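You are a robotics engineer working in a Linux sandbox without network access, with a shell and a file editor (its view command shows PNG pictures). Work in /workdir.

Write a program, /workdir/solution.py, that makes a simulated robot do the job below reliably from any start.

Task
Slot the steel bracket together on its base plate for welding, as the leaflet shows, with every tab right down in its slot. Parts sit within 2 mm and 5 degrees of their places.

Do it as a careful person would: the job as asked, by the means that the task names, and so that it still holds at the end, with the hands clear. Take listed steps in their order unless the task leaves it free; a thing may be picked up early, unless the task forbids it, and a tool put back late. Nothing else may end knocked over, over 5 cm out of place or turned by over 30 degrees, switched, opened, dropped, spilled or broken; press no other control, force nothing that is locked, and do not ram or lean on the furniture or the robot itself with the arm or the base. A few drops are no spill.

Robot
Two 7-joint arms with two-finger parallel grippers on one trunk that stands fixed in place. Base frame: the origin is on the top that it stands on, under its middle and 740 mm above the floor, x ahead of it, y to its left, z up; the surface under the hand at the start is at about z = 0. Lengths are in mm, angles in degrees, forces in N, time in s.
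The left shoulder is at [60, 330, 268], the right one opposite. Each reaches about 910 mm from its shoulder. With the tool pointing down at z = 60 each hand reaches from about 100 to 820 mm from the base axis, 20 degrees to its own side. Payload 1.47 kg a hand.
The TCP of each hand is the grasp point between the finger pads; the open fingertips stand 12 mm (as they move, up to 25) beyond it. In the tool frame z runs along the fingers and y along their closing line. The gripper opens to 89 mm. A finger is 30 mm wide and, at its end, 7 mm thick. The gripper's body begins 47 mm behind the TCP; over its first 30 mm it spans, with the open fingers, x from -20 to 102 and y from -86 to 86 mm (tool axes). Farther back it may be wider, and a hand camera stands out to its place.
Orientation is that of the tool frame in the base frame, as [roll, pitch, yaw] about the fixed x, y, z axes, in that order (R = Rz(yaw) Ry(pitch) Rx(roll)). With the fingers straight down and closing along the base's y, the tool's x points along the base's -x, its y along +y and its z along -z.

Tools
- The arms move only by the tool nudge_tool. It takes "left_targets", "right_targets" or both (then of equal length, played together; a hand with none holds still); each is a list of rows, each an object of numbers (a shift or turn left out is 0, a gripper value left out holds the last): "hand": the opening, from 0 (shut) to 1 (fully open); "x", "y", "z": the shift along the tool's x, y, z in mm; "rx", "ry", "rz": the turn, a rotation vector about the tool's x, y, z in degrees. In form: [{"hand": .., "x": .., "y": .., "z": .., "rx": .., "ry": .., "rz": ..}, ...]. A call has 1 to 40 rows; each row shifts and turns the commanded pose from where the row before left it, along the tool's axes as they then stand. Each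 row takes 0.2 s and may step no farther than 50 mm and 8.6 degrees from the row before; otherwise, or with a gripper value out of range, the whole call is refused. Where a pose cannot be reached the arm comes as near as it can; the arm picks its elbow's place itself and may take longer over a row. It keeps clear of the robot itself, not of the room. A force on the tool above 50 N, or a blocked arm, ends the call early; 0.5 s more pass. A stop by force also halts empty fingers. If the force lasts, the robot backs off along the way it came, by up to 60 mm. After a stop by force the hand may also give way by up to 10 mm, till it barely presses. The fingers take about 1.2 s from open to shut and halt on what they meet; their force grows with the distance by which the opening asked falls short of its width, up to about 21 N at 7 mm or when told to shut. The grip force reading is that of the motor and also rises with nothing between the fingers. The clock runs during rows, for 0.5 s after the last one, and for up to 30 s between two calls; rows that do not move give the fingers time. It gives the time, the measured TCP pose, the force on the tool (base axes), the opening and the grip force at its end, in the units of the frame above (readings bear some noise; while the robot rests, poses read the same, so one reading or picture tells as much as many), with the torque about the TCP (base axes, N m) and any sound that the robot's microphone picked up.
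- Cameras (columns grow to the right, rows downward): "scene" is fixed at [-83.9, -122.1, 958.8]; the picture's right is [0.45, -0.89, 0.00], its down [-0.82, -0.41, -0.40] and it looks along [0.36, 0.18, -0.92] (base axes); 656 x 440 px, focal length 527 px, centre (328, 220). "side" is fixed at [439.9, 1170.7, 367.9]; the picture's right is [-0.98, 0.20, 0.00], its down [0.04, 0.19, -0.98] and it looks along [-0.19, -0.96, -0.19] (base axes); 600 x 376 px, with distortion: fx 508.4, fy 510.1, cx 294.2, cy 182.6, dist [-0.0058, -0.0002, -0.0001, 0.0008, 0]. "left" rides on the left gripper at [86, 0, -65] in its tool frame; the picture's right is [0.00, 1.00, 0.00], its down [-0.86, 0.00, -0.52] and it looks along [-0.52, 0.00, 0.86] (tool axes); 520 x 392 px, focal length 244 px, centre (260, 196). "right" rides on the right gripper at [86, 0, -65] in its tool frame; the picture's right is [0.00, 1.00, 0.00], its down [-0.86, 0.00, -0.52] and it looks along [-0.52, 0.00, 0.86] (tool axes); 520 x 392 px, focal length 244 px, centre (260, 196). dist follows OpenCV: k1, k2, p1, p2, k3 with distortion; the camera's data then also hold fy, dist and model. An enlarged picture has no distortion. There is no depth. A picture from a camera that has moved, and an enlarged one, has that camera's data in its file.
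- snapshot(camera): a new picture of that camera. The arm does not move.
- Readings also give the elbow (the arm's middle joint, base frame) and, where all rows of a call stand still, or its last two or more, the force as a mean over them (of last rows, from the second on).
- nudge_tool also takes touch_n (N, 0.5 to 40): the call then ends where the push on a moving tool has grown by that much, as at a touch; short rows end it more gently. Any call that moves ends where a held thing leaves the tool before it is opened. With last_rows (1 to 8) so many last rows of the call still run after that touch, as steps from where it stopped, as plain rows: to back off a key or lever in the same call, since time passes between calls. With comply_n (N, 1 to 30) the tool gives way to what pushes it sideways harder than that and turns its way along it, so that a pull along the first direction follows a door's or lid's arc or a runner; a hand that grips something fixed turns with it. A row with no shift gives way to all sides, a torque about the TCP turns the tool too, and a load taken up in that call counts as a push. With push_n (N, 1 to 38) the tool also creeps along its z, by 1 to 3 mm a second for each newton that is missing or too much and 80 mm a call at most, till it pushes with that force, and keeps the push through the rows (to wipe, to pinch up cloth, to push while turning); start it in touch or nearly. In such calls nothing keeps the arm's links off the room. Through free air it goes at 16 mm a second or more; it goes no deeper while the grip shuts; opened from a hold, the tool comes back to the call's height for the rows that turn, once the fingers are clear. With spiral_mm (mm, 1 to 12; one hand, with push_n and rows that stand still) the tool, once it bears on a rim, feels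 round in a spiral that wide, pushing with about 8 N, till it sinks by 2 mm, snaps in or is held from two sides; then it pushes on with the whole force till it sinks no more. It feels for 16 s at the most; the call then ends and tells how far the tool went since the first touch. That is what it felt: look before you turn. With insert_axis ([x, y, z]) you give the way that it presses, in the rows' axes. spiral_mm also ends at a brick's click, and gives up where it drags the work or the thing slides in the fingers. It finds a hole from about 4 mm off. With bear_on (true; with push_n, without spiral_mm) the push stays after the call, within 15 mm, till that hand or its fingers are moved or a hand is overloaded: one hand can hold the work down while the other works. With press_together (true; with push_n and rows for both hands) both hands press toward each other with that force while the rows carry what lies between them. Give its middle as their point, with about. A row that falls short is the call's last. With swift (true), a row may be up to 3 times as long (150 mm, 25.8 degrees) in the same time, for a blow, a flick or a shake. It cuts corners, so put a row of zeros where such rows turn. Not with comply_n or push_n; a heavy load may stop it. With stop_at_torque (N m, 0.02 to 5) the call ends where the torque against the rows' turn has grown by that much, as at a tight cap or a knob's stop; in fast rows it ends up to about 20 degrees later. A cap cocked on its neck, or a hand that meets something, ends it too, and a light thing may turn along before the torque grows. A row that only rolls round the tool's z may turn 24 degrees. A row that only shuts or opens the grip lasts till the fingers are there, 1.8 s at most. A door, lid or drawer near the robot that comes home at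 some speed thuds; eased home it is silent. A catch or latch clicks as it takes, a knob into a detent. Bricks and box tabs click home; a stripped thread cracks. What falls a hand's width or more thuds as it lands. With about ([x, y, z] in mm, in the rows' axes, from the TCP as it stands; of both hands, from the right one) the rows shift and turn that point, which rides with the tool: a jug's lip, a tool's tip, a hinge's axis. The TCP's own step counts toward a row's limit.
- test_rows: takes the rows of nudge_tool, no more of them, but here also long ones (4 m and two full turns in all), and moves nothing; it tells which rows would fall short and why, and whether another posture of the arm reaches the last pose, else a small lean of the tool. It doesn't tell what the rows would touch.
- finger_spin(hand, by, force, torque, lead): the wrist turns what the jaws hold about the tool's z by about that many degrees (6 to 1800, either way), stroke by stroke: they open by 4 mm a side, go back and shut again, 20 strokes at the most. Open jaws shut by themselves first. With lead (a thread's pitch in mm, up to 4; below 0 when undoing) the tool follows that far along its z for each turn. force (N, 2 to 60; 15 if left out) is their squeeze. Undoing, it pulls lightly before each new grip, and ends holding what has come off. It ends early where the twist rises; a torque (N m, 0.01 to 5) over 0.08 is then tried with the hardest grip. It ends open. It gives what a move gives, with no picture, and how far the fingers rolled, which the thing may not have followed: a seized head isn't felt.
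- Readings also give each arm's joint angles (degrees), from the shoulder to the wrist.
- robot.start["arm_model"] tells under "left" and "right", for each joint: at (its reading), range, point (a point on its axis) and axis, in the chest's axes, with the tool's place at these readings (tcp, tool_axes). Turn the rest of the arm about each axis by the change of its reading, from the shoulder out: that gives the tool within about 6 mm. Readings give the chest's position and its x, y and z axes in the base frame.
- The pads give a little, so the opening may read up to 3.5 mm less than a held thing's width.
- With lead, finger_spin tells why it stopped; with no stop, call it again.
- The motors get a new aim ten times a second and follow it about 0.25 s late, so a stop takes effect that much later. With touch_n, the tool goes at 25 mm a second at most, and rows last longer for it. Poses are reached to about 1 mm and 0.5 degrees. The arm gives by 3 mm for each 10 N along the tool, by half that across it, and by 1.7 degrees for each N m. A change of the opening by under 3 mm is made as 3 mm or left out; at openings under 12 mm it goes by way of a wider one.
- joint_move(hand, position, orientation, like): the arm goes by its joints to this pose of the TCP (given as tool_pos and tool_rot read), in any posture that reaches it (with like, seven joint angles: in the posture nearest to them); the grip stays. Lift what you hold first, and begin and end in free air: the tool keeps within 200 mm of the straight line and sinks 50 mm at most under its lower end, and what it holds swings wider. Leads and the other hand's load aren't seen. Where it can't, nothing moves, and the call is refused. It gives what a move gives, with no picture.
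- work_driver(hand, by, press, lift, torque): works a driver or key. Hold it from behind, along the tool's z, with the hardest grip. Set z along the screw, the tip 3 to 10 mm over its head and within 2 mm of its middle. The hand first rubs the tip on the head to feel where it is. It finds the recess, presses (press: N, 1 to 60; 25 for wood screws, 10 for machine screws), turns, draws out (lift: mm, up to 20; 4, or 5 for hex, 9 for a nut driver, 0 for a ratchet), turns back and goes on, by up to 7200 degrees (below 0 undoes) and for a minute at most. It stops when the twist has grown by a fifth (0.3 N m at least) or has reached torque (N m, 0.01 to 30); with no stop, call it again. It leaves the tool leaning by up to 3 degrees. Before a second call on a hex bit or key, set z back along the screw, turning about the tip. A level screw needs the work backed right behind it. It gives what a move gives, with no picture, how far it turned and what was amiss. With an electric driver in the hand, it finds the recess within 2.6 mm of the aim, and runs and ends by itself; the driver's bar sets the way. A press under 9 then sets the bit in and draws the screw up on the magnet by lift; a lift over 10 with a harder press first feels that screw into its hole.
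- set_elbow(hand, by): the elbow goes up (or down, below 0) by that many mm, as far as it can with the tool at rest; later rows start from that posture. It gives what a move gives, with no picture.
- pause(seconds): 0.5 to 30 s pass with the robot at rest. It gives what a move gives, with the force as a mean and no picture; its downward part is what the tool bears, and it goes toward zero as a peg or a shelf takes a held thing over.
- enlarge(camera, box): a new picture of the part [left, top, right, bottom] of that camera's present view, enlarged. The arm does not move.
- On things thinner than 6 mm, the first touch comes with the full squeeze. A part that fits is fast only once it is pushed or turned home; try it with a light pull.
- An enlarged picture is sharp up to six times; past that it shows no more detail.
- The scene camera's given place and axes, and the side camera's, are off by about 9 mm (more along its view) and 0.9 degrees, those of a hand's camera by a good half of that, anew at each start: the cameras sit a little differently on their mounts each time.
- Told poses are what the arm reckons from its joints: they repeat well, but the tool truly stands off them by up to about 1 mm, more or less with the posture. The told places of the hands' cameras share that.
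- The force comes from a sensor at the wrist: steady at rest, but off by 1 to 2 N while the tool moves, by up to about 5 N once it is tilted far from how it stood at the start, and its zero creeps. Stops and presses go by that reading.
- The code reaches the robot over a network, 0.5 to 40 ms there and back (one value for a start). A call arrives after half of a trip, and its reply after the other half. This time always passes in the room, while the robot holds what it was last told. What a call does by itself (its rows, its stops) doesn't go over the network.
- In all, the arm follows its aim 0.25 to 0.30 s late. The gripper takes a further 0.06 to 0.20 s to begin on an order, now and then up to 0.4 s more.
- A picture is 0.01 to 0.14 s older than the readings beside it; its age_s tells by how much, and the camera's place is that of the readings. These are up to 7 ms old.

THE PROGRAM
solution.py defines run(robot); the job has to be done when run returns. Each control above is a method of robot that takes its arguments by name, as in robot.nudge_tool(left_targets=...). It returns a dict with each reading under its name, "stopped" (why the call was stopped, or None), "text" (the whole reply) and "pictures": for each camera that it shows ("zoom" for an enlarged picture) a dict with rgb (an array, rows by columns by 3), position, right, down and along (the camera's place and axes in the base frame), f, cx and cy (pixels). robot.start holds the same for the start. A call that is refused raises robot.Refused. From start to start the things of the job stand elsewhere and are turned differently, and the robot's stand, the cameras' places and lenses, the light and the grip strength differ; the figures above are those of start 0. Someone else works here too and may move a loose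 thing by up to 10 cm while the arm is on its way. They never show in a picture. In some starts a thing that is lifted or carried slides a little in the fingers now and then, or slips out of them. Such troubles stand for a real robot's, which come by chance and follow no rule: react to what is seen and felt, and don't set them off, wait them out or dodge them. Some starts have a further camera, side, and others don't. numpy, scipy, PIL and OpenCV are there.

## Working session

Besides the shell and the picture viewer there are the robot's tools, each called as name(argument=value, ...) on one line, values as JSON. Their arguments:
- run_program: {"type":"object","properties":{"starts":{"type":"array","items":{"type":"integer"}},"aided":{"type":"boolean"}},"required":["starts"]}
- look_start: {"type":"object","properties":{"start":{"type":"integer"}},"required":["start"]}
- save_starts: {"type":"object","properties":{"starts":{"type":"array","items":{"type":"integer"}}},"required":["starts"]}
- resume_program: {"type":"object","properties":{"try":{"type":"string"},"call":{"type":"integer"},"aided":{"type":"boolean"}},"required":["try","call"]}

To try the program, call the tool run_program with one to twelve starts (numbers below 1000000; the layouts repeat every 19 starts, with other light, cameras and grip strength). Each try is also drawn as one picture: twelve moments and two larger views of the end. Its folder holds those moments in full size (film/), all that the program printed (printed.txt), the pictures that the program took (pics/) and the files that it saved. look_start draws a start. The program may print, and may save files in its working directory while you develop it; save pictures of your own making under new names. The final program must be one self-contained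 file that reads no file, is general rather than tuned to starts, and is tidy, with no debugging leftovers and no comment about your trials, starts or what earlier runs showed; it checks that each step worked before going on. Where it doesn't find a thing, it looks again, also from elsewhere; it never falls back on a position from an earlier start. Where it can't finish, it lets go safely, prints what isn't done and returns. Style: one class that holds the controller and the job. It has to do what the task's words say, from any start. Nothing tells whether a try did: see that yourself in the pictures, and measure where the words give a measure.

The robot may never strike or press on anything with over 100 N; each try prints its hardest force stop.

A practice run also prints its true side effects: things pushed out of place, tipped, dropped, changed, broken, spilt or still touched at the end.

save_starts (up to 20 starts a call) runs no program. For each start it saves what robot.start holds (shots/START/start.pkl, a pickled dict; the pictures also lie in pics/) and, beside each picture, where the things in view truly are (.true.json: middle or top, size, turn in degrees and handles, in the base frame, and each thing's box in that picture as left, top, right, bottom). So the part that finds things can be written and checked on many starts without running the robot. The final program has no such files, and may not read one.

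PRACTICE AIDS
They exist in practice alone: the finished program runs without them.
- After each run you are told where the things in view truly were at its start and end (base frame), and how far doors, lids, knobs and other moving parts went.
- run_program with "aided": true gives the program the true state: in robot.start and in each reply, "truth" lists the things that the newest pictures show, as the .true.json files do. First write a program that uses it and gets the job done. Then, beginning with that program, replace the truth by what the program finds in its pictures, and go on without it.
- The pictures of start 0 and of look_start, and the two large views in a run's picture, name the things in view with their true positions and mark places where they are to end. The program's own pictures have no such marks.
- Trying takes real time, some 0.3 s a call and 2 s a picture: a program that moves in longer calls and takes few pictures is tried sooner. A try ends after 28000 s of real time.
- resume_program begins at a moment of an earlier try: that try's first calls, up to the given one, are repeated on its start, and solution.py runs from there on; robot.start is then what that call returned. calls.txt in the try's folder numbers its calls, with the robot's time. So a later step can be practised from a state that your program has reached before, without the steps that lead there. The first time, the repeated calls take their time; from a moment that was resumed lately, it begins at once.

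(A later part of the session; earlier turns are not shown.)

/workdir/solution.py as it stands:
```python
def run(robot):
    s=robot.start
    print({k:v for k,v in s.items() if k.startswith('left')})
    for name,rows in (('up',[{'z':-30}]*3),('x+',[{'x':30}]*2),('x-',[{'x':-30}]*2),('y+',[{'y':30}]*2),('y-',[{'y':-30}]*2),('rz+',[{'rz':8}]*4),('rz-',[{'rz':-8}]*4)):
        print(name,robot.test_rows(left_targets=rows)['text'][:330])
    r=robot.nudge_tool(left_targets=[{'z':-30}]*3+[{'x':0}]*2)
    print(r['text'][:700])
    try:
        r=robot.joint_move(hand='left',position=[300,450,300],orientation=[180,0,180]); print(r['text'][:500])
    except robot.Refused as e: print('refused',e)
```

View /tmp/m.png

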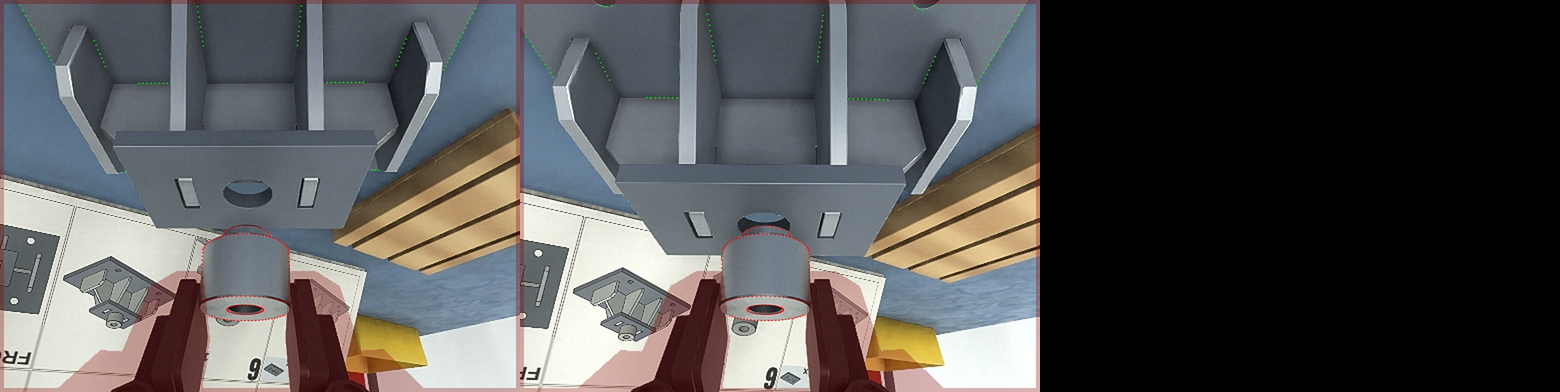

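```bash
cd /workdir && cat build.sh && wc -l src/* && cat src/d_controller.py
```

```text
#!/bin/bash
cd /workdir
python3 - "$1" "${2:-()}" "${3:-0}" "${4:-0}" <<'P'
import sys
parts=[open(f'src/{n}.py').read().strip('\n') for n in ('a_geometry','b_parts','b2_hand','c_vision','d_controller')]
text='\n\n\n'.join(parts)+'\n'
if sys.argv[1]=='final':
    text=''.join(l for l in text.splitlines(True) if '#DBG' not in l)
else:
    text+=open('dev/debug.py').read().replace('DROPS',sys.argv[2]).replace('SEED',sys.argv[3]).replace("< NOGRIP","< "+sys.argv[4])
open('solution.py','w').write(text)
compile(text,'solution.py','exec')
print(len(text.splitlines()),'lines')
P
  200 src/a_geometry.py
  103 src/b2_hand.py
   78 src/b_parts.py
  301 src/c_vision.py
  781 src/d_controller.py
 1463 total
# ---------------------------------------------------------------- the robot

BENCH = (30, 520, -440, 460)
MAPPED, MAP_CELL = (-40, 680, -560, 560), 4
BETWEEN_FINGERS = [70, 24, 450, 310]
TRAVEL = 105
STILL = {"x": 0}


def looking_at(point, distance, yaw=180.0, lean=6.0):
    """A tool pose, short of the bench's far side, whose camera is aimed at the point; lean is from straight above."""
    turn = posed(roll=180, yaw=yaw) @ posed(pitch=31 - lean)
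    tool = pose(np.array(point) - apply(turn @ MOUNT, (0, 0, distance))) @ turn
    x, _, z = apply(tool, [(0, 0, 15), (100, 0, -65)]).T
    return pose((min(np.min(375 + z / 3 - x), 0), 0, 0)) @ tool


def backed(tool, by):
    return tool @ pose((0, 0, -by))


def as_row(step):
    return dict(zip(("x", "y", "z", "rx", "ry", "rz"), untwist(step).tolist()))


class BracketFitter:
    """Drives both arms and fits the bracket up.

    A part that leaves a hand raises InterruptedError with the place where that happened; RuntimeError ends the job.
    """

    def __init__(self, robot):
        self.robot = robot
        self.hands = [SimpleNamespace(name=name, side=side, mount=MOUNT, parked=False, load=None)
                      for name, side in (("left", 1), ("right", -1))]
        self.base = None
        self.fitted = []
        self.fixtures = []
        self.loose = []
        self.homes = {}
        self.balked = []
        self.survey_views = []
        self.heights = None
        self.rounds = count()
        self.read(robot.start)

    # ------------------------------------------------------------ moving

    def read(self, reply):
        self.note_truth(reply)  #DBG
        for hand in self.hands:
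            hand.tool = posed(reply[hand.name + "_tool_pos"], *reply[hand.name + "_tool_rot"])
            hand.opening = reply[hand.name + "_grip_width"]
            hand.force = np.array(reply.get(hand.name + "_mean force", reply[hand.name + "_contact_force"]))  #DBG
        return reply["stopped"]

    def heading(self, hand, T):
        """The tool's yaw, counted on without a break over the range of this hand's wrist."""
        middle = 180 + hand.side * 125
        return middle + wrap(yaw_of(T) - middle)

    def steps_along(self, hand, path, step):
        """Short steps that lead from where the tool is through the poses of the path."""
        steps, here = [], hand.tool
        for goal in path:
            start, turn = here, self.heading(hand, goal) - self.heading(hand, here)
            if abs(wrap(turn)) < 15 and apart(start, goal) < 50:
                turn = wrap(turn)
            lean = untwist(inv(posed(yaw=turn) @ start) @ goal)[3:]
            shift = goal[:3, 3] - start[:3, 3]
            pieces = int(max(np.linalg.norm(shift) / step, (abs(turn) + np.linalg.norm(lean)) / 8)) + 1
            for share in np.arange(1, pieces + 1) / pieces:
                turned = posed(yaw=share * turn) @ start @ twist([0, 0, 0, *(share * lean)])
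                there = pose(start[:3, 3] + share * shift, turned[:3, :3])
                steps.append(inv(here) @ there)
                here = there
        return steps

    def play(self, hand, rows, **options):
        """Runs the rows and tells why they were stopped, if they were."""
        stopped = None
        rows = self.sabotage(hand, rows, options)  #DBG
        for first in range(0, len(rows), 40):
            stopped = self.read(self.robot.nudge_tool(**{hand.name + "_targets": rows[first:first + 40]}, **options))
            self.log("   play", hand.name, len(rows), options, hand.tool, hand.force, hand.opening, stopped)  #DBG
            if stopped:
                break
        if stopped and "left the tool" in stopped:
            self.read(self.robot.pause(seconds=1.0))
        self.sabotaged(hand)  #DBG
        for holder in self.hands:
            if holder.load and holder.opening < holder.load.width - 3.7:
                site, holder.load = apply(holder.tool @ holder.load.hold, holder.load.part.middle), None
                self.event(holder)  #DBG
                raise InterruptedError(site)
        return stopped

    def move(self, hand, *path, step=35, spread=False, **options):
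        """Leads the tool along the path and tells whether it got there; with spread, empty fingers open on the way."""
        rows = [as_row(s) for s in self.steps_along(hand, path, step)] + [STILL] * 2
        if spread and not hand.load and hand.opening < 80:
            rows[0]["hand"] = 1.0
            rows += [STILL] * (9 - len(rows))
        hand.parked = False
        return not self.play(hand, rows, **options) and alike(hand.tool, path[-1], 4)

    def can_reach(self, hand, path):
        steps = self.steps_along(hand, path, 100)
        while len(steps) > 40:
            steps = [a @ b for a, b in zip(steps[::2], steps[1::2] + [pose()])]
        text = self.robot.test_rows(**{hand.name + "_targets": [as_row(s) for s in steps]})["text"]
        if "fall short" in text: self.log("      short", hand.name, path[-1], text[:150])  #DBG
        return "fall short" not in text

    def plan(self, hand, goal, onward=(), height=TRAVEL + 40):
        """A way to the goal at the height of travel that is in reach along with the poses that follow it, or None."""
        up, over = (raised(T, max(height - T[2, 3], 0)) for T in (hand.tool, goal))
        middle = [pose((280, hand.side * 100, 220), T[:3, :3]) for T in (up, goal)]
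        ways = [up, over, goal], [up, *middle, goal]
        return next((way for way in ways if self.can_reach(hand, [*way, *onward])), None)

    def go_to_any(self, hand, goals, height=TRAVEL + 40):
        """Takes a hand to the first of these poses that it can get to; tells whether there was one."""
        ways = filter(None, (self.plan(hand, goal, height=height) for goal in goals))
        if any(self.move(hand, *way, spread=True) for way in islice(ways, 3)): return True  #DBG
        self.log("   no way", hand.name, goals[0]); return False  #DBG
        return any(self.move(hand, *way, spread=True) for way in islice(ways, 3))

    def nearby(self, hand, goal):
        """The goal, and poses ever farther from it towards the middle of the hand's reach."""
        inward = np.array((330, hand.side * 130, 280)) - goal[:3, 3]
        return [pose(share * inward) @ goal for share in (0, 0.2, 0.4, 0.7, 1)]

    def go(self, hand, goal):
        """Takes an empty hand to where it is to look from, or as near there as it can get."""
        self.park(self.other(hand))
        self.go_to_any(hand, self.nearby(hand, goal))

    def other(self, hand):
        return self.hands[hand is self.hands[0]]

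    def nearer(self, place):
        return self.hands[int(place[1] < 0)]

    def step_aside(self, hand):
        if not hand.parked:
            aside = posed((300, hand.side * 450, 300), roll=180, yaw=180)
            hand.parked = any(self.go_to_any(hand, [aside], height) for height in (230, TRAVEL + 30))
        return hand.parked

    def park(self, hand):
        """Takes a hand aside: if need be after the other one, or else by a change of posture."""
        if self.step_aside(hand) or self.step_aside(self.other(hand)) and self.step_aside(hand):
            return
        self.log("joint_move", hand.name, hand.tool)  #DBG
        self.move(hand, raised(hand.tool, max(200 - hand.tool[2, 3], 0)), touch_n=8)
        if self.read(self.robot.joint_move(hand=hand.name, position=[300, hand.side * 450, 300], orientation=[180, 0, 180],
                                           like=self.robot.start[hand.name + "_joint angles"])):
            raise RuntimeError(f"the {hand.name} arm is caught")
        hand.parked = True

    def set_opening(self, hand, opening):
        self.play(hand, [{"hand": min(opening / 88.0, 1.0)}] + [STILL] * 3)

    def press(self, hand, force, **options):
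        """Bears straight down with this force."""
        return self.play(hand, [STILL] * 5, push_n=force, insert_axis=(-hand.tool[2, :3]).tolist(), **options)

    # ------------------------------------------------------------ looking

    def look(self, hand, window=None):
        """A view of the hand's camera, enlarged to the window if there is one."""
        if window is None:
            reply = self.robot.snapshot(camera=hand.name)
            picture = reply["pictures"][hand.name]
        else:
            reply = self.robot.enlarge(camera=hand.name, box=window)
            picture = reply["pictures"]["zoom"]
        self.note_truth(reply)  #DBG
        other = self.other(hand)
        blind = [apply(hand.tool, hull) for hull in finger_hulls(hand.opening, 2)]
        blind += [apply(other.tool, hull) for hull in finger_hulls(other.opening, 2) + BODY_HULLS]
        view = make_view(picture, hand.tool @ hand.mount, blind)
        self.keep(view, picture, hand)  #DBG
        return view

    def look_closely(self, hand, place, radius):
        """An enlarged view of what lies within the radius of a place."""
        picture = self.robot.start["pictures"][hand.name]
        size = np.array(picture["rgb"].shape[1::-1])
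        seen = apply(inv(hand.tool @ hand.mount), place)
        seen[2] = max(seen[2], 20)
        half = size * min(picture["f"] * radius / seen[2] / size[1], 0.5)
        middle = np.clip(size / 2 + picture["f"] * seen[:2] / seen[2], half, size - half)
        return self.look(hand, np.r_[middle - half, middle + half].round().astype(int).tolist())

    def work(self):
        """The base plate and what is fitted on it, each with its pose."""
        return [(BASE, self.base)] + [(part, self.base @ T) for part, T in self.fitted]

    def things(self):
        """All that is known to be on the bench, each with its pose."""
        return self.work() + self.fixtures + [(item.part, item.T) for item in self.loose if item.score > 0.43]

    def fit_base(self, view, guess, slack, reach, others=()):
        """How well the picture bears out the base plate near the guess, and its pose there."""
        def around(T):
            return [*others, *((part, T @ seat) for part, seat in self.fitted)]

        if self.base is not None and abs(wrap(yaw_of(guess) - yaw_of(self.base))) > 90:
            guess = guess @ posed(yaw=180)
        T = fit([view], BASE, guess, slack, reach, around(guess), BASE.cover)
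        return support([view], BASE, T, around(T), BASE.cover), T

    def search_base(self, view):
        found = [self.fit_base(view, T, (4, 4, 4, 1, 1, 2), 4)
                 for T in candidates([view], BASE, BASE.rest, BENCH, 3, cell=1.5)]
        score, T = max(found, key=first_of, default=(0, None))
        self.log("search_base", view.n, score, T)  #DBG
        return T if score > 0.45 else None

    def find_base(self, hand):
        """Looks over the bench till the base plate shows."""
        last = [] if self.base is None else [self.base[:2, 3]]
        for x, y in (*last, (280, 40), (280, 140), (280, -100), (200, 40), (350, 40), (280, 240), (280, -220)):
            self.go(hand, looking_at((x, y, 10), 330))
            T = self.search_base(self.look(hand))
            if T is not None:
                self.base = levelled(T, BASE.rest)
                return
        raise RuntimeError("the base plate is not to be seen")

    def calibrate(self, hand):
        """Finds how the camera sits on the hand from several views of the base plate."""
        def unpack(v):
            return MOUNT @ twist(v[:6]), posed((*v[6:8], BASE.rest), yaw=v[8])

        def misses(v):
            mount, base = unpack(v)
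            errors = [untwist(inv(base) @ tool @ mount @ seen) / np.repeat([0.5, 0.15], 3) for tool, seen in sights]
            return np.concatenate([*errors, v[:6] / np.repeat([6, 0.7], 3)])

        for _ in range(4):
            sights = []
            for turn, lean in ((0, 6), (55, 28), (110, 6)):
                self.go(hand, looking_at(self.base[:3, 3], 235, 180 + hand.side * turn, lean))
                view = self.look_closely(hand, self.base[:3, 3], 120)
                T = self.search_base(view)
                if T is not None:
                    T = self.fit_base(view, T, (5, 5, 5, 2, 2, 2), 1.5)[1]
                    sights.append((hand.tool, inv(view.camera) @ T))
            if len(sights) == 3:
                result = least_squares(misses, [0] * 6 + [*self.base[:2, 3], yaw_of(self.base)])
                self.log("calibrate", hand.name, result.x, "res", np.abs(result.fun).max())  #DBG
                if np.abs(result.fun).max() < 4:
                    hand.mount, self.base = unpack(result.x)
                    return
            self.find_base(hand)
        raise RuntimeError(f"the {hand.name} camera could not be calibrated")

    def spot(self, thing, tries):
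        """Where the survey seems to show such things at rest, each with its score, the likeliest first."""
        views, known, found = self.survey_views, self.things(), []
        for T in candidates(views, thing, thing.rest, BENCH, tries):
            T = fit(views, thing, T, (3, 3, 0.7, 0.5, 0.3, 3), 2.5, known, thing.cover)
            if not overlaps(thing, levelled(T, thing.rest), known):
                found.append((support(views, thing, T, known, thing.cover, least=0.3), levelled(T, thing.rest)))
        self.log("spot", thing.name, *[f"{s:.2f}({self.true(thing, T)[0]})" for s, T in found])  #DBG
        return sorted(found, key=first_of, reverse=True)

    def survey(self):
        """Takes fresh pictures of the bench, each time from other places, and notes what stands on it."""
        x, y = ((270, 0), (200, -40), (330, 40))[next(self.rounds) % 3]
        self.survey_views, self.loose = [], []
        for hand in sorted(self.hands, key=lambda hand: hand.parked):
            for out in (120, 280):
                self.go(hand, looking_at((x, hand.side * (out + y), 0), 330))
                self.survey_views.append(self.look(hand))
        score, T = max((self.fit_base(view, self.base, (3, 3, 1, 0.2, 0.2, 1.5), 3.5) for view in self.survey_views),
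                       key=first_of)
        if score < 0.45 or apart(T, self.base) > 3:
            self.find_base(hand)
        for fixture in FIXTURES:
            if all(fixture is not known for known, _ in self.fixtures):
                self.fixtures += [(fixture, T) for score, T in self.spot(fixture, 3)[:1] if score > 0.45]
< truncated lines 307-511 >
...hand, tool)
                options += [(cost, tool, shift)] if risk < np.inf else []
        self.park(self.other(hand))
        for _, tool, shift in sorted(options, key=first_of):
            hover, near, at = self.approach(tool)
            way = self.plan(hand, hover, [at, pose(shift) @ at])
            if way is not None and self.move(hand, *way):
                self.log("drag", hand.name, tool, shift)  #DBG
                self.set_opening(hand, 0)
                self.move(hand, near, backed(at, -6), step=4, touch_n=3)
                self.move(hand, pose(shift) @ hand.tool, step=3, push_n=6)
                self.move(hand, backed(hand.tool, 15), pose(shift) @ hover, step=8)
                return

    def let_go(self, hand):
        width, hand.load = hand.load.width, None
        self.set_opening(hand, width + 10)
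        clear = backed(hand.tool, 35)
        self.move(hand, clear, raised(clear, max(TRAVEL + 45 - clear[2, 3], 0)), step=10, touch_n=6)

    def bring(self, hand, there):
        """Carries the held part to above a tool pose, higher up if it touches; tells whether it got there."""
        for clearance in (TRAVEL - 8, TRAVEL + 30, TRAVEL + 60):
            height = clearance + max(T[2, 3] - apply(T @ hand.load.hold, hand.load.part.corners)[:, 2].min()
                                     for T in (hand.tool, there))
            way = self.plan(hand, raised(there, height - there[2, 3]), [there], height)
            if way is None:
                return False
            self.move(hand, way[0], step=5, touch_n=20)
            if self.move(hand, *way[1:], step=20, touch_n=5):
                return True
            self.log("bumped", hand.name, hand.tool, hand.force)  #DBG
        return False

    def put_back(self, hand):
        """Sets the held part down where it came from."""
        self.park(self.other(hand))
        there = hand.load.source @ inv(hand.load.hold)
        if not self.bring(hand, there):
            there = raised(hand.tool, -(hand.tool @ hand.load.hold)[2, 3])
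        if self.move(hand, raised(there, 20), step=5, touch_n=5):
            self.ease_down(hand, there @ hand.load.hold, 0, 3)
        self.let_go(hand)

    # ------------------------------------------------------------ passing a part from hand to hand

    def meetings(self, giver, taking):
        """Poses of the held part at which the other hand can come to it with this tool pose, the easiest first."""
        part, giving = giver.load.part, inv(giver.load.hold)
        across = giving[:3, 2] - taking[:3, 2]
        down = giving[:3, 2] + taking[:3, 2] - 0.05 * giving[:3, 0]
        turn = Rotation.align_vectors([(0, -giver.side, 0), (0, 0, -1)], [across, down], [100, 1])[0].as_matrix()
        options = []
        for x, y, roll, pitch, yaw in product((240, 300), (0,), (0, -15, 15), (0, -25, 25), (0, -25, 25)):
            held = posed((x, y, 180), roll, pitch, yaw) @ pose(turn=turn) @ pose(-part.middle)
            tools = (giver, held @ giving), (self.other(giver), held @ taking)
            cost = sum(self.awkwardness(hand, tool) / 3 + (lean_of(tool) / 45) ** 2 for hand, tool in tools)
            options.append((cost + abs(yaw) / 100, held))
        return [held for _, held in sorted(options, key=first_of)]

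    def meet(self, giver):
        """Brings both hands together for passing the held part; gives the part's turn and the new grip, or None."""
        load, taker = giver.load, self.other(giver)
        self.park(taker)
        for turn, grip in islice(takeovers(load.part, inv(load.hold), load.width), 3):
            for held in self.meetings(giver, turn @ grip.tool)[:12]:
                at = held @ turn @ grip.tool
                way = self.plan(giver, held @ inv(load.hold), height=190)
                if way is None or self.plan(taker, backed(at, 130), [backed(at, 60)], 0) is None:
                    continue
                way = self.move(giver, *way) and self.plan(taker, backed(at, 130), [at], 0)
                if way and self.move(taker, *way, backed(at, 70)):
                    self.log("meet", held, "giver", giver.tool, "taker", at, "tips", apply(turn @ grip.tool, (0, 0, tip_length(grip.width))))  #DBG
                    return turn, grip
                self.park(taker)
        return None

    def hand_over(self, giver):
        """Passes the held part to the other hand, in a grip that it can be fitted with; tells whether that worked."""
        load, taker = giver.load, self.other(giver)
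        for turn, grip in islice(iter(lambda: self.meet(giver), None), 4):
            self.set_opening(taker, grip.width + 12)
            planned = giver.tool @ load.hold
            views = [self.look_closely(hand, apply(planned, load.part.middle), load.part.radius + 15)
                     for hand in (taker, giver)]
            score, T = self.fit_held(giver, views, ())
            T = fit(views[:1], load.part, T, (1, 1, 1, 0.3, 0.3, 0.3), 2)
            self.log("take_over", views[0].n, load.part.name, score, untwist(inv(load.grasp) @ load.hold), self.true(load.part, T))  #DBG
            for view in views: self.show(view, [(load.part, T)])  #DBG
            if score > 0.3 and alike(planned, T, 10) and self.take_over(taker, T @ turn, grip):
                return True
            self.set_opening(taker, grip.width + 12)
            self.move(taker, backed(taker.tool, 70), step=8)
        return False

    def take_over(self, taker, T, grip):
        """Grips the part that the other hand holds at T, which then lets go; tells whether that worked."""
        giver = self.other(taker)
        load, at = giver.load, T @ grip.tool
        if not (self.move(taker, backed(at, 45)) and self.move(taker, at, step=4, touch_n=4)
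                and self.grasp(taker, load.part, T, grip)):
            return False
        giver.load, taker.load.source = None, self.homes.get(load.part.name, load.source)
        self.set_opening(giver, load.width + 10)
        self.move(giver, backed(giver.tool, 70), step=8)
        self.park(giver)
        return True

    # ------------------------------------------------------------ fitting

    def watch(self, hand, place, best):
        """Sets the hand aside where its camera sees the place, if it can along the best direction."""
        def cost(tool):
            return (3 * (1 - abs(tool[:3, 0] @ best)) + max(apply(tool, (86, 0, -65))[0] - 400, 0) / 20
                    + max(230 - tool[0, 3], 0) / 60)

        tools = [looking_at((*place[:2], 105), 350, hand.side * bearing, 59) for bearing in range(30, 130, 15)]
        self.go_to_any(hand, sorted(tools, key=cost), 200)

    def both_views(self, hand, part, T):
        """Views of a part at T from both hands, placed by the base plate; none if that is not where it was."""
        views = []
        for seer in (hand, self.other(hand)):
            if seer is hand:
                view = self.look(hand, BETWEEN_FINGERS)
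            elif not seer.parked:
                view = self.look_closely(seer, (T[:3, 3] + self.base[:3, 3]) / 2 + (0, 0, 15), 95)
            else:
                break
            score, base = self.fit_base(view, self.base, (3, 3, 2, 0.2, 0.2, 1.5), 3.5, [(part, T)])
            self.log("   base", view.n, score, base, self.true(BASE, base))  #DBG
            if score < 0.35:
                break
            if seer is hand:
                self.base = base
            view.camera = self.base @ inv(base) @ view.camera
            views.append(view)
        return views

    def fit_held(self, hand, views, others):
        """Finds how the part sits in the fingers, where it may have slid or swung; gives its score and pose."""
        def tried(drop, swing):
            pads = hand.tool @ load.pads
            down = pads[:3, :3] @ (pads[2, :3] * (-1, 0, -1))
            guess = pose(drop * down) @ pads @ posed(pitch=swing) @ inv(pads) @ hand.tool @ load.hold
            T = fit(views, load.part, guess, (3, 1.5, 3, 0.2, 2, 0.2) if load.fits else (3, 3, 3, 2, 2, 2), 3, others)
            return support(views, load.part, T, others) * (1 if drop or swing else 1.03), T

        load = hand.load
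        best = tried(0, 0)
        if load.clearness is None or best[0] < 0.85 * load.clearness:
            best = max((tried(*slide) for slide in product(range(0, 21, 4), (0, -5, 5, -11, 11))), key=first_of)
        if best[0] < 0.5:
            best = max(best, *(tried(*slide) for slide in product(range(0, 31, 6), range(-64, 65, 8))), key=first_of)
        load.clearness, load.hold = best[0], inv(hand.tool) @ best[1]
        return best

    def sight(self, hand):
        """Measures the base plate and the held part together; tells whether both showed."""
        part = hand.load.part
        views = self.both_views(hand, part, hand.tool @ hand.load.hold)
        if not views:
            return False
        score, held = self.fit_held(hand, views, self.work())
        self.log("sight", views[0].n, part.name, "held", score, untwist(inv(hand.load.grasp) @ hand.load.hold), self.true(part, held), len(views), [round(support([v], part, held, self.work()), 2) for v in views])  #DBG
        for view in views: self.show(view, [(part, held, self.work()), (BASE, self.base, [(part, held)] + self.work()[1:], BASE.cover)])  #DBG
        return score > 0.3

    def over(self, hand, seat, height):
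        """The tool pose that puts the held part this high over its seat."""
        return self.base @ raised(seat, height) @ inv(hand.load.hold)

    def height_over(self, hand, goal):
        return (hand.tool @ hand.load.hold)[2, 3] - goal[2, 3]

    def line_up(self, hand, seat, height):
        for _ in range(4):
            miss = untwist(inv(self.base @ raised(seat, height)) @ hand.tool @ hand.load.hold)
            if np.linalg.norm(miss[:2]) < 0.35 and abs(miss[2]) < 1.2 and np.abs(miss[3:]).max() < 0.3:
                return
            if not self.move(hand, self.over(hand, seat, height), step=4, touch_n=5):
                return

    def ease_down(self, hand, goal, height, spiral):
        """Lowers the held part to this height over a pose, feeling for the slots; tells whether it got there."""
        def there():
            self.log("   ease", self.height_over(hand, goal))  #DBG
            return self.height_over(hand, goal) < height + 2

        self.move(hand, raised(hand.tool, height - self.height_over(hand, goal)), step=1.5, touch_n=5)
        if there():
            return True
        self.press(hand, 7)
        if there():
            return True
        self.press(hand, 10, spiral_mm=spiral)
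        return there()

    def carry(self, hand, seat):
        """Brings the held part over a seat; gives the seat as the part is turned for it, or None."""
        turns = sorted((seat @ turn for turn in turns_of(hand.load.part)),
                       key=lambda turned: self.awkwardness(hand, self.over(hand, turned, 0)))
        return next((turned for turned in turns if self.bring(hand, self.over(hand, turned, 0))), None)

    def place(self, hand, seat):
        """Carries the held part to its seat and sets it in; tells whether it went down."""
        part = hand.load.part
        seat = self.carry(hand, seat)
        if seat is None:
            return False
        self.watch(self.other(hand), hand.tool[:3, 3], hand.tool[:3, 0 if part is BOSS else 1])
        if not self.sight(hand):
            return False
        for stage, below in zip(part.stages, [*(s + 4 for s in part.stages[1:]), 0]):
            if self.height_over(hand, self.base @ seat) < below + 2:
                continue
            for turn, spiral in ((0, 2), (0.6, 2), (-0.6, 3), (0, 4)):
                self.move(hand, self.over(hand, seat, stage + 4), step=4, touch_n=5)
                if not self.sight(hand):
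                    return False
                self.line_up(hand, seat @ posed(yaw=turn), stage + 2.5)
                if self.ease_down(hand, self.base @ seat, below, spiral):
                    break
            else:
                return False
        self.press(hand, 10)
        return True

    def is_seated(self, part, seat, T):
        return bool(np.all(np.less(off_seat(part, self.base @ seat, T), (2, 1.5, 3))))

    def check(self, hand, part, seat):
        """Tells whether both hands' cameras show the part right down in its seat."""
        views = self.both_views(hand, part, self.base @ seat)
        T = fit(views, part, self.base @ seat, (2, 2, 3, 1, 2, 1), 3, self.work(), 1)
        score = support(views, part, T, self.work(), 1)
        self.log("measure", [v.n for v in views], part.name, score, untwist(inv(self.base @ seat) @ T), self.true(part, T))  #DBG
        for view in views: self.show(view, [(part, T, self.work(), 1), (BASE, self.base, [(part, T)] + self.work()[1:], BASE.cover)])  #DBG
        return score > 0.45 and self.is_seated(part, seat, T)

    def free_seats(self, part):
        return [seat for seat in part.seats if all(seat is not taken for _, taken in self.fitted)]

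    def try_fitting(self, item):
        """One go at fitting a loose part; gives the seat that it ended in, or None, and where it is now."""
        part, site = item.part, item.T[:3, 3]
        for seat in self.free_seats(part):
            if self.is_seated(part, seat, item.T):
                return seat, site
        hand = self.pick(item)
        if hand is None:
            return None, site
        if not hand.load.fits and self.hand_over(hand):
            hand = self.other(hand)
        seat = max(self.free_seats(part), key=lambda seat: hand.side * (self.base @ seat)[1, 3])
        if hand.load.fits and self.place(hand, seat):
            self.let_go(hand)
            return seat if self.check(hand, part, seat) else None, (self.base @ seat)[:3, 3]
        site = hand.load.source[:3, 3]
        self.put_back(hand)
        self.find_base(hand)
        return None, site

    def fit_up(self, part, site=None):
        """Fits one part of this kind, starting afresh from wherever it is after each mishap."""
        for _ in range(14):
            try:
                seat, site = self.try_fitting(self.locate(part, site))
            except InterruptedError as loss:
                seat, site = None, loss.args[0]
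            if seat is not None:
                self.fitted.append((part, seat))
                return
        raise RuntimeError(f"the {part.name} could not be fitted")

    def run(self):
        try:
            self.find_base(self.hands[0])
            for hand in self.hands:
                self.calibrate(hand)
            self.survey()
            for part in PARTS:
                for _ in part.seats:
                    self.fit_up(part)
        except RuntimeError as trouble:
            print("Not finished:", trouble)
        for hand in self.hands:
            self.park(hand)


def run(robot):
    BracketFitter(robot).run()
```

```bash
cd /workdir && sed -n 305,515p src/d_controller.py
```

```text
        self.show(view, [(part, T, self.things())])  #DBG
        if score > (0.4 if item.views else 0.55):
            item.T = T
            return True
        return False

    def find(self, part):
        """A part of this kind that is where such parts are kept, or None."""
        for item in [item for item in self.loose if item.part is part]:
            self.loose = [other for other in self.loose if other is not item]
            hand, (x, y) = self.nearer(item.T[:2, 3]), item.T[:2, 3]
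            self.go(hand, looking_at((np.clip(x, 210, 350), np.clip(y, -280, 280) * 0.85, 0), 300))
            if self.confirm(hand, item):
                self.homes[part.name] = item.T
                return item
        return None

    def look_round(self, site, distance, radius, number, views=()):
        """Adds this many close views of a site to the given ones, from as different sides as a hand can get to."""
        def cost(tool):
            likeness = np.array([view.camera[:3, 2] @ (tool @ MOUNT)[:3, 2] for view in views])
            return self.awkwardness(hand, tool) + 25 * np.max(likeness, initial=0.7) + 2 * np.sum(likeness > 0.95)

        hand, views, start = self.nearer(site), list(views), 11 * next(self.rounds)
        self.park(self.other(hand))
        for _ in range(number):
            tools = [looking_at(site, distance, start + yaw, lean) for yaw in range(0, 360, 30) for lean in (8, 30)]
            self.go_to_any(hand, [*sorted(tools, key=cost), *self.nearby(hand, tools[6])])
            views.append(self.look_closely(hand, site, radius))
        return views

    def search(self, part, site):
        """A part of this kind that has fallen round the site, however it lies or leans, or None."""
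        site, views, known = np.array([*site[:2], 15]), [], self.things()
        seats = [self.base @ seat for seat in self.free_seats(part)]
        for number in (3, 2):
            views = self.look_round(site, 280, 140, number, views)
            score, T = recognise(views, part, known, site, 115, seats)
            self.log("search", views[0].n, len(views), part.name, score, T, site, T is not None and self.true(part, T))  #DBG
            for view in views if T is not None else (): self.show(view, [(part, T, known)])  #DBG
            if score > 0.3:
                middle = apply(T, part.middle)
                close = self.look_round(middle, 270 - min(middle[2], 40), part.radius + 20, 3)
                score, T = recognise(close, part, known, middle, 25, [T])
                self.log("verify", close[0].n, 3, part.name, score, T, middle, T is not None and self.true(part, T))  #DBG
                for view in close if T is not None else (): self.show(view, [(part, T, known)])  #DBG
                if score > 0.48:
                    return SimpleNamespace(part=part, T=T, score=score, views=close)
        return None

    def locate(self, part, site):
        """The next part of this kind: the one last seen at the site if there is one, or else one from its rack."""
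        item = self.find(part) if site is None else self.search(part, site)
        if item is None:
            self.survey()
            item = self.find(part)
        if item is None:
            last = self.base[:2, 3] if site is None else site[:2]
            sites = sorted(product((130, 290, 450), range(-340, 341, 170)), key=lambda at: np.linalg.norm(at - last))
            item = next(filter(None, (self.search(part, at) for at in sites)), None)
        if item is None:
            raise RuntimeError(f"no {part.name} is to be seen")
        return item

    # ------------------------------------------------------------ picking up

    def awkwardness(self, hand, tool):
        """How badly a tool pose suits the arm and the room round the work."""
        camera_x = apply(tool, (100, 0, 0))[0]
        return (abs(self.heading(hand, tool) - 180 - hand.side * 30) / 90
                + max(130 - camera_x, camera_x - 420, 0) / 30)

    def risk(self, tool, width, opening, things):
        """How near a hand that comes in this wide open and shuts on that width gets to anything else."""
        points = np.r_[swept(tool, opening, WAY_IN), swept(tool, width, (2,))]
        gap = min(points[:, 2].min(), gap_to_things(things, points[points[:, 2] < 110]))
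        cells = np.clip((points[:, 1::-1] - MAPPED[2::-2]) // MAP_CELL, 0, np.array(self.heights.shape) - 1)
        into = np.max(self.heights[tuple(cells.astype(int).T)] - points[:, 2])
        return np.inf if gap < 1.3 else max(4 - gap, 0) / 2 + np.clip(into / 10, 0, 4)

    def ways_to_take(self, item):
        """The ways to take hold of a loose part, the best first: hand, grip, opening and the part's turn."""
        part, things, queue = item.part, self.things(), []
        for grip, turn in product(grips_of(part.name), turns_of(part)):
            tool = item.T @ turn @ grip.tool
            if lean_of(tool) < 62 and apply(tool, (0, 0, tip_length(grip.width)))[2] > -0.7:
                balked = sum(alike(tried, tool, 12) for tried in self.balked)
                cost = grip.cost + (lean_of(tool) / 25) ** 2 + 3 * (not grip.fits) + 3 * balked
                for hand in self.hands:
                    if hand.side * tool[1, 3] > -150:
                        dear = self.awkwardness(hand, tool) + max(-hand.side * tool[1, 3], 0) / 40
                        heappush(queue, (cost + dear, len(queue), hand, grip, None, turn))
        self.log("   ways", len(queue))  #DBG
        while queue:
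            cost, number, hand, grip, opening, turn = heappop(queue)
            if opening is None:
                tool = item.T @ turn @ grip.tool
                risk, opening = min((self.risk(tool, grip.width, grip.width + room, things) + dear, grip.width + room)
                                    for room, dear in ((12 + 6 * (grip.width < 10), 0), (7, 1)))
                if risk < np.inf:
                    heappush(queue, (cost + risk, number, hand, grip, opening, turn))
            elif grip.fits or any(takeovers(part, grip.tool, grip.width)):
                self.cost = cost  #DBG
                yield hand, grip, opening, turn

    def come_to(self, item):
        """Brings a hand over a loose part in the best way that is in reach, and gives that way, or None."""
        beyond = []
        for hand, grip, opening, turn in self.ways_to_take(item):
            tool = item.T @ turn @ grip.tool
            if not any(hand is other and alike(tried, tool, 14) for other, tried in beyond):
                self.park(self.other(hand))
                hover, *onward = self.approach(tool)
                way = self.plan(hand, hover, onward)
                if way is not None:
                    self.log("grip", hand.name, tool, "tips", apply(turn @ grip.tool, (0, 0, tip_length(grip.width))), grip.width, opening, grip.fits, "cost", self.cost, "beyond", len(beyond))  #DBG
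                    if self.move(hand, *way):
                        return hand, grip, opening, turn
                beyond.append((hand, tool))
        self.log("no grip", len(beyond))  #DBG
        return None

    def approach(self, tool):
        """The poses that lead along the fingers from the height of travel down to a grip."""
        near = backed(tool, 30)
        hover = backed(near, np.clip((TRAVEL + 20 - near[2, 3]) / -tool[2, 2], 15, 80))
        return hover, near, tool

    def grasp(self, hand, part, T, grip):
        """Shuts the fingers on the part at T; tells whether they hold it."""
        self.set_opening(hand, 0)
        if abs(hand.opening - grip.width + 0.5) > 3:
            return False
        x, _, z, _, pitch, _ = untwist(inv(hand.tool) @ T @ grip.tool)
        hold = twist([x, 0, z, 0, pitch, 0]) @ inv(grip.tool)
        hand.load = SimpleNamespace(**vars(grip), part=part, hold=hold, source=T, clearness=None)
        hand.load.grasp = hold  #DBG
        return True

    def pick(self, item):
        """Lifts a loose part; gives the hand that holds it, or None."""
        way = self.come_to(item)
        if way is None:
            self.drag(item)
            return None
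        hand, grip, opening, turn = way
        self.set_opening(hand, opening)
        if not self.confirm(hand, item):
            return None
        hover, near, at = self.approach(item.T @ turn @ grip.tool)
        self.balked.append(at)
        if self.move(hand, hover) and self.move(hand, near, at, step=5, touch_n=6):
            self.confirm(hand, item)
            if self.grasp(hand, item.part, item.T @ turn, grip):
                self.balked = []
                lowest = apply(item.T, item.part.points)[:, 2].min()
                self.move(hand, raised(hand.tool, max(TRAVEL - 8 - lowest, 25)), step=8)
                return hand
            self.set_opening(hand, opening)
        self.move(hand, backed(hand.tool, 15), hover, step=8)
        return None

    def ways_out(self, item):
        """The level shifts by which a loose part can slide, those that bring it into the open first."""
        def openness(shift):
            shadow = apply(item.T, item.part.points) * (1, 1, 0) + shift + (0, 0, 2)
            astray = np.linalg.norm(np.maximum(np.abs(shadow.mean(0)[:2] - (290, 0)) - (90, 250), 0))
            return gap_to_things(things, shadow) + np.linalg.norm(shift) / 10 - astray / 2

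        things = self.things()
        shifts = [apply(posed(yaw=bearing), (length, 0, 0)) for bearing in range(0, 360, 20) for length in (25, 50, 75)]
        return sorted((shift for shift in shifts if not any(
            overlaps(item.part, pose(share * shift) @ item.T, things, 0.02) for share in np.linspace(0.15, 1, 6))),
            key=openness, reverse=True)

    def drag(self, item):
        """Draws a part that cannot be taken where it lies into the open, with the shut fingertips pressed on it."""
        part, things, options = item.part, self.things(), []
        hand, points = self.nearer(item.T[:3, 3]), apply(item.T, part.points)
        for along in (0, -0.4, 0.4):
            spot = apply(item.T, part.middle + (along * part.radius, 0, 0))
            spot[2] = np.max(points[np.linalg.norm(points[:, :2] - spot[:2], axis=1) < 16, 2], initial=spot[2] + 3)
            for (rank, shift), yaw, lean in product(enumerate(self.ways_out(item)[:5]), range(0, 360, 30), (0, -20)):
                tool = backed(posed(spot, 180, lean, yaw), tip_length(0))
                risk = sum(self.risk(pose(share * shift) @ tool, 0, 0, things) for share in (0, 0.5, 1))
                cost = risk + rank / 2 + abs(along) + abs(lean) / 10 + self.awkwardness(hand, tool)
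                options += [(cost, tool, shift)] if risk < np.inf else []
        self.park(self.other(hand))
        for _, tool, shift in sorted(options, key=first_of):
            hover, near, at = self.approach(tool)
            way = self.plan(hand, hover, [at, pose(shift) @ at])
            if way is not None and self.move(hand, *way):
                self.log("drag", hand.name, tool, shift)  #DBG
                self.set_opening(hand, 0)
                self.move(hand, near, backed(at, -6), step=4, touch_n=3)
                self.move(hand, pose(shift) @ hand.tool, step=3, push_n=6)
                self.move(hand, backed(hand.tool, 15), pose(shift) @ hover, step=8)
                return

    def let_go(self, hand):
        width, hand.load = hand.load.width, None
        self.set_opening(hand, width + 10)
        clear = backed(hand.tool, 35)
        self.move(hand, clear, raised(clear, max(TRAVEL + 45 - clear[2, 3], 0)), step=10, touch_n=6)

    def bring(self, hand, there):
        """Carries the held part to above a tool pose, higher up if it touches; tells whether it got there."""
        for clearance in (TRAVEL - 8, TRAVEL + 30, TRAVEL + 60):
            height = clearance + max(T[2, 3] - apply(T @ hand.load.hold, hand.load.part.corners)[:, 2].min()
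                                     for T in (hand.tool, there))
            way = self.plan(hand, raised(there, height - there[2, 3]), [there], height)
```

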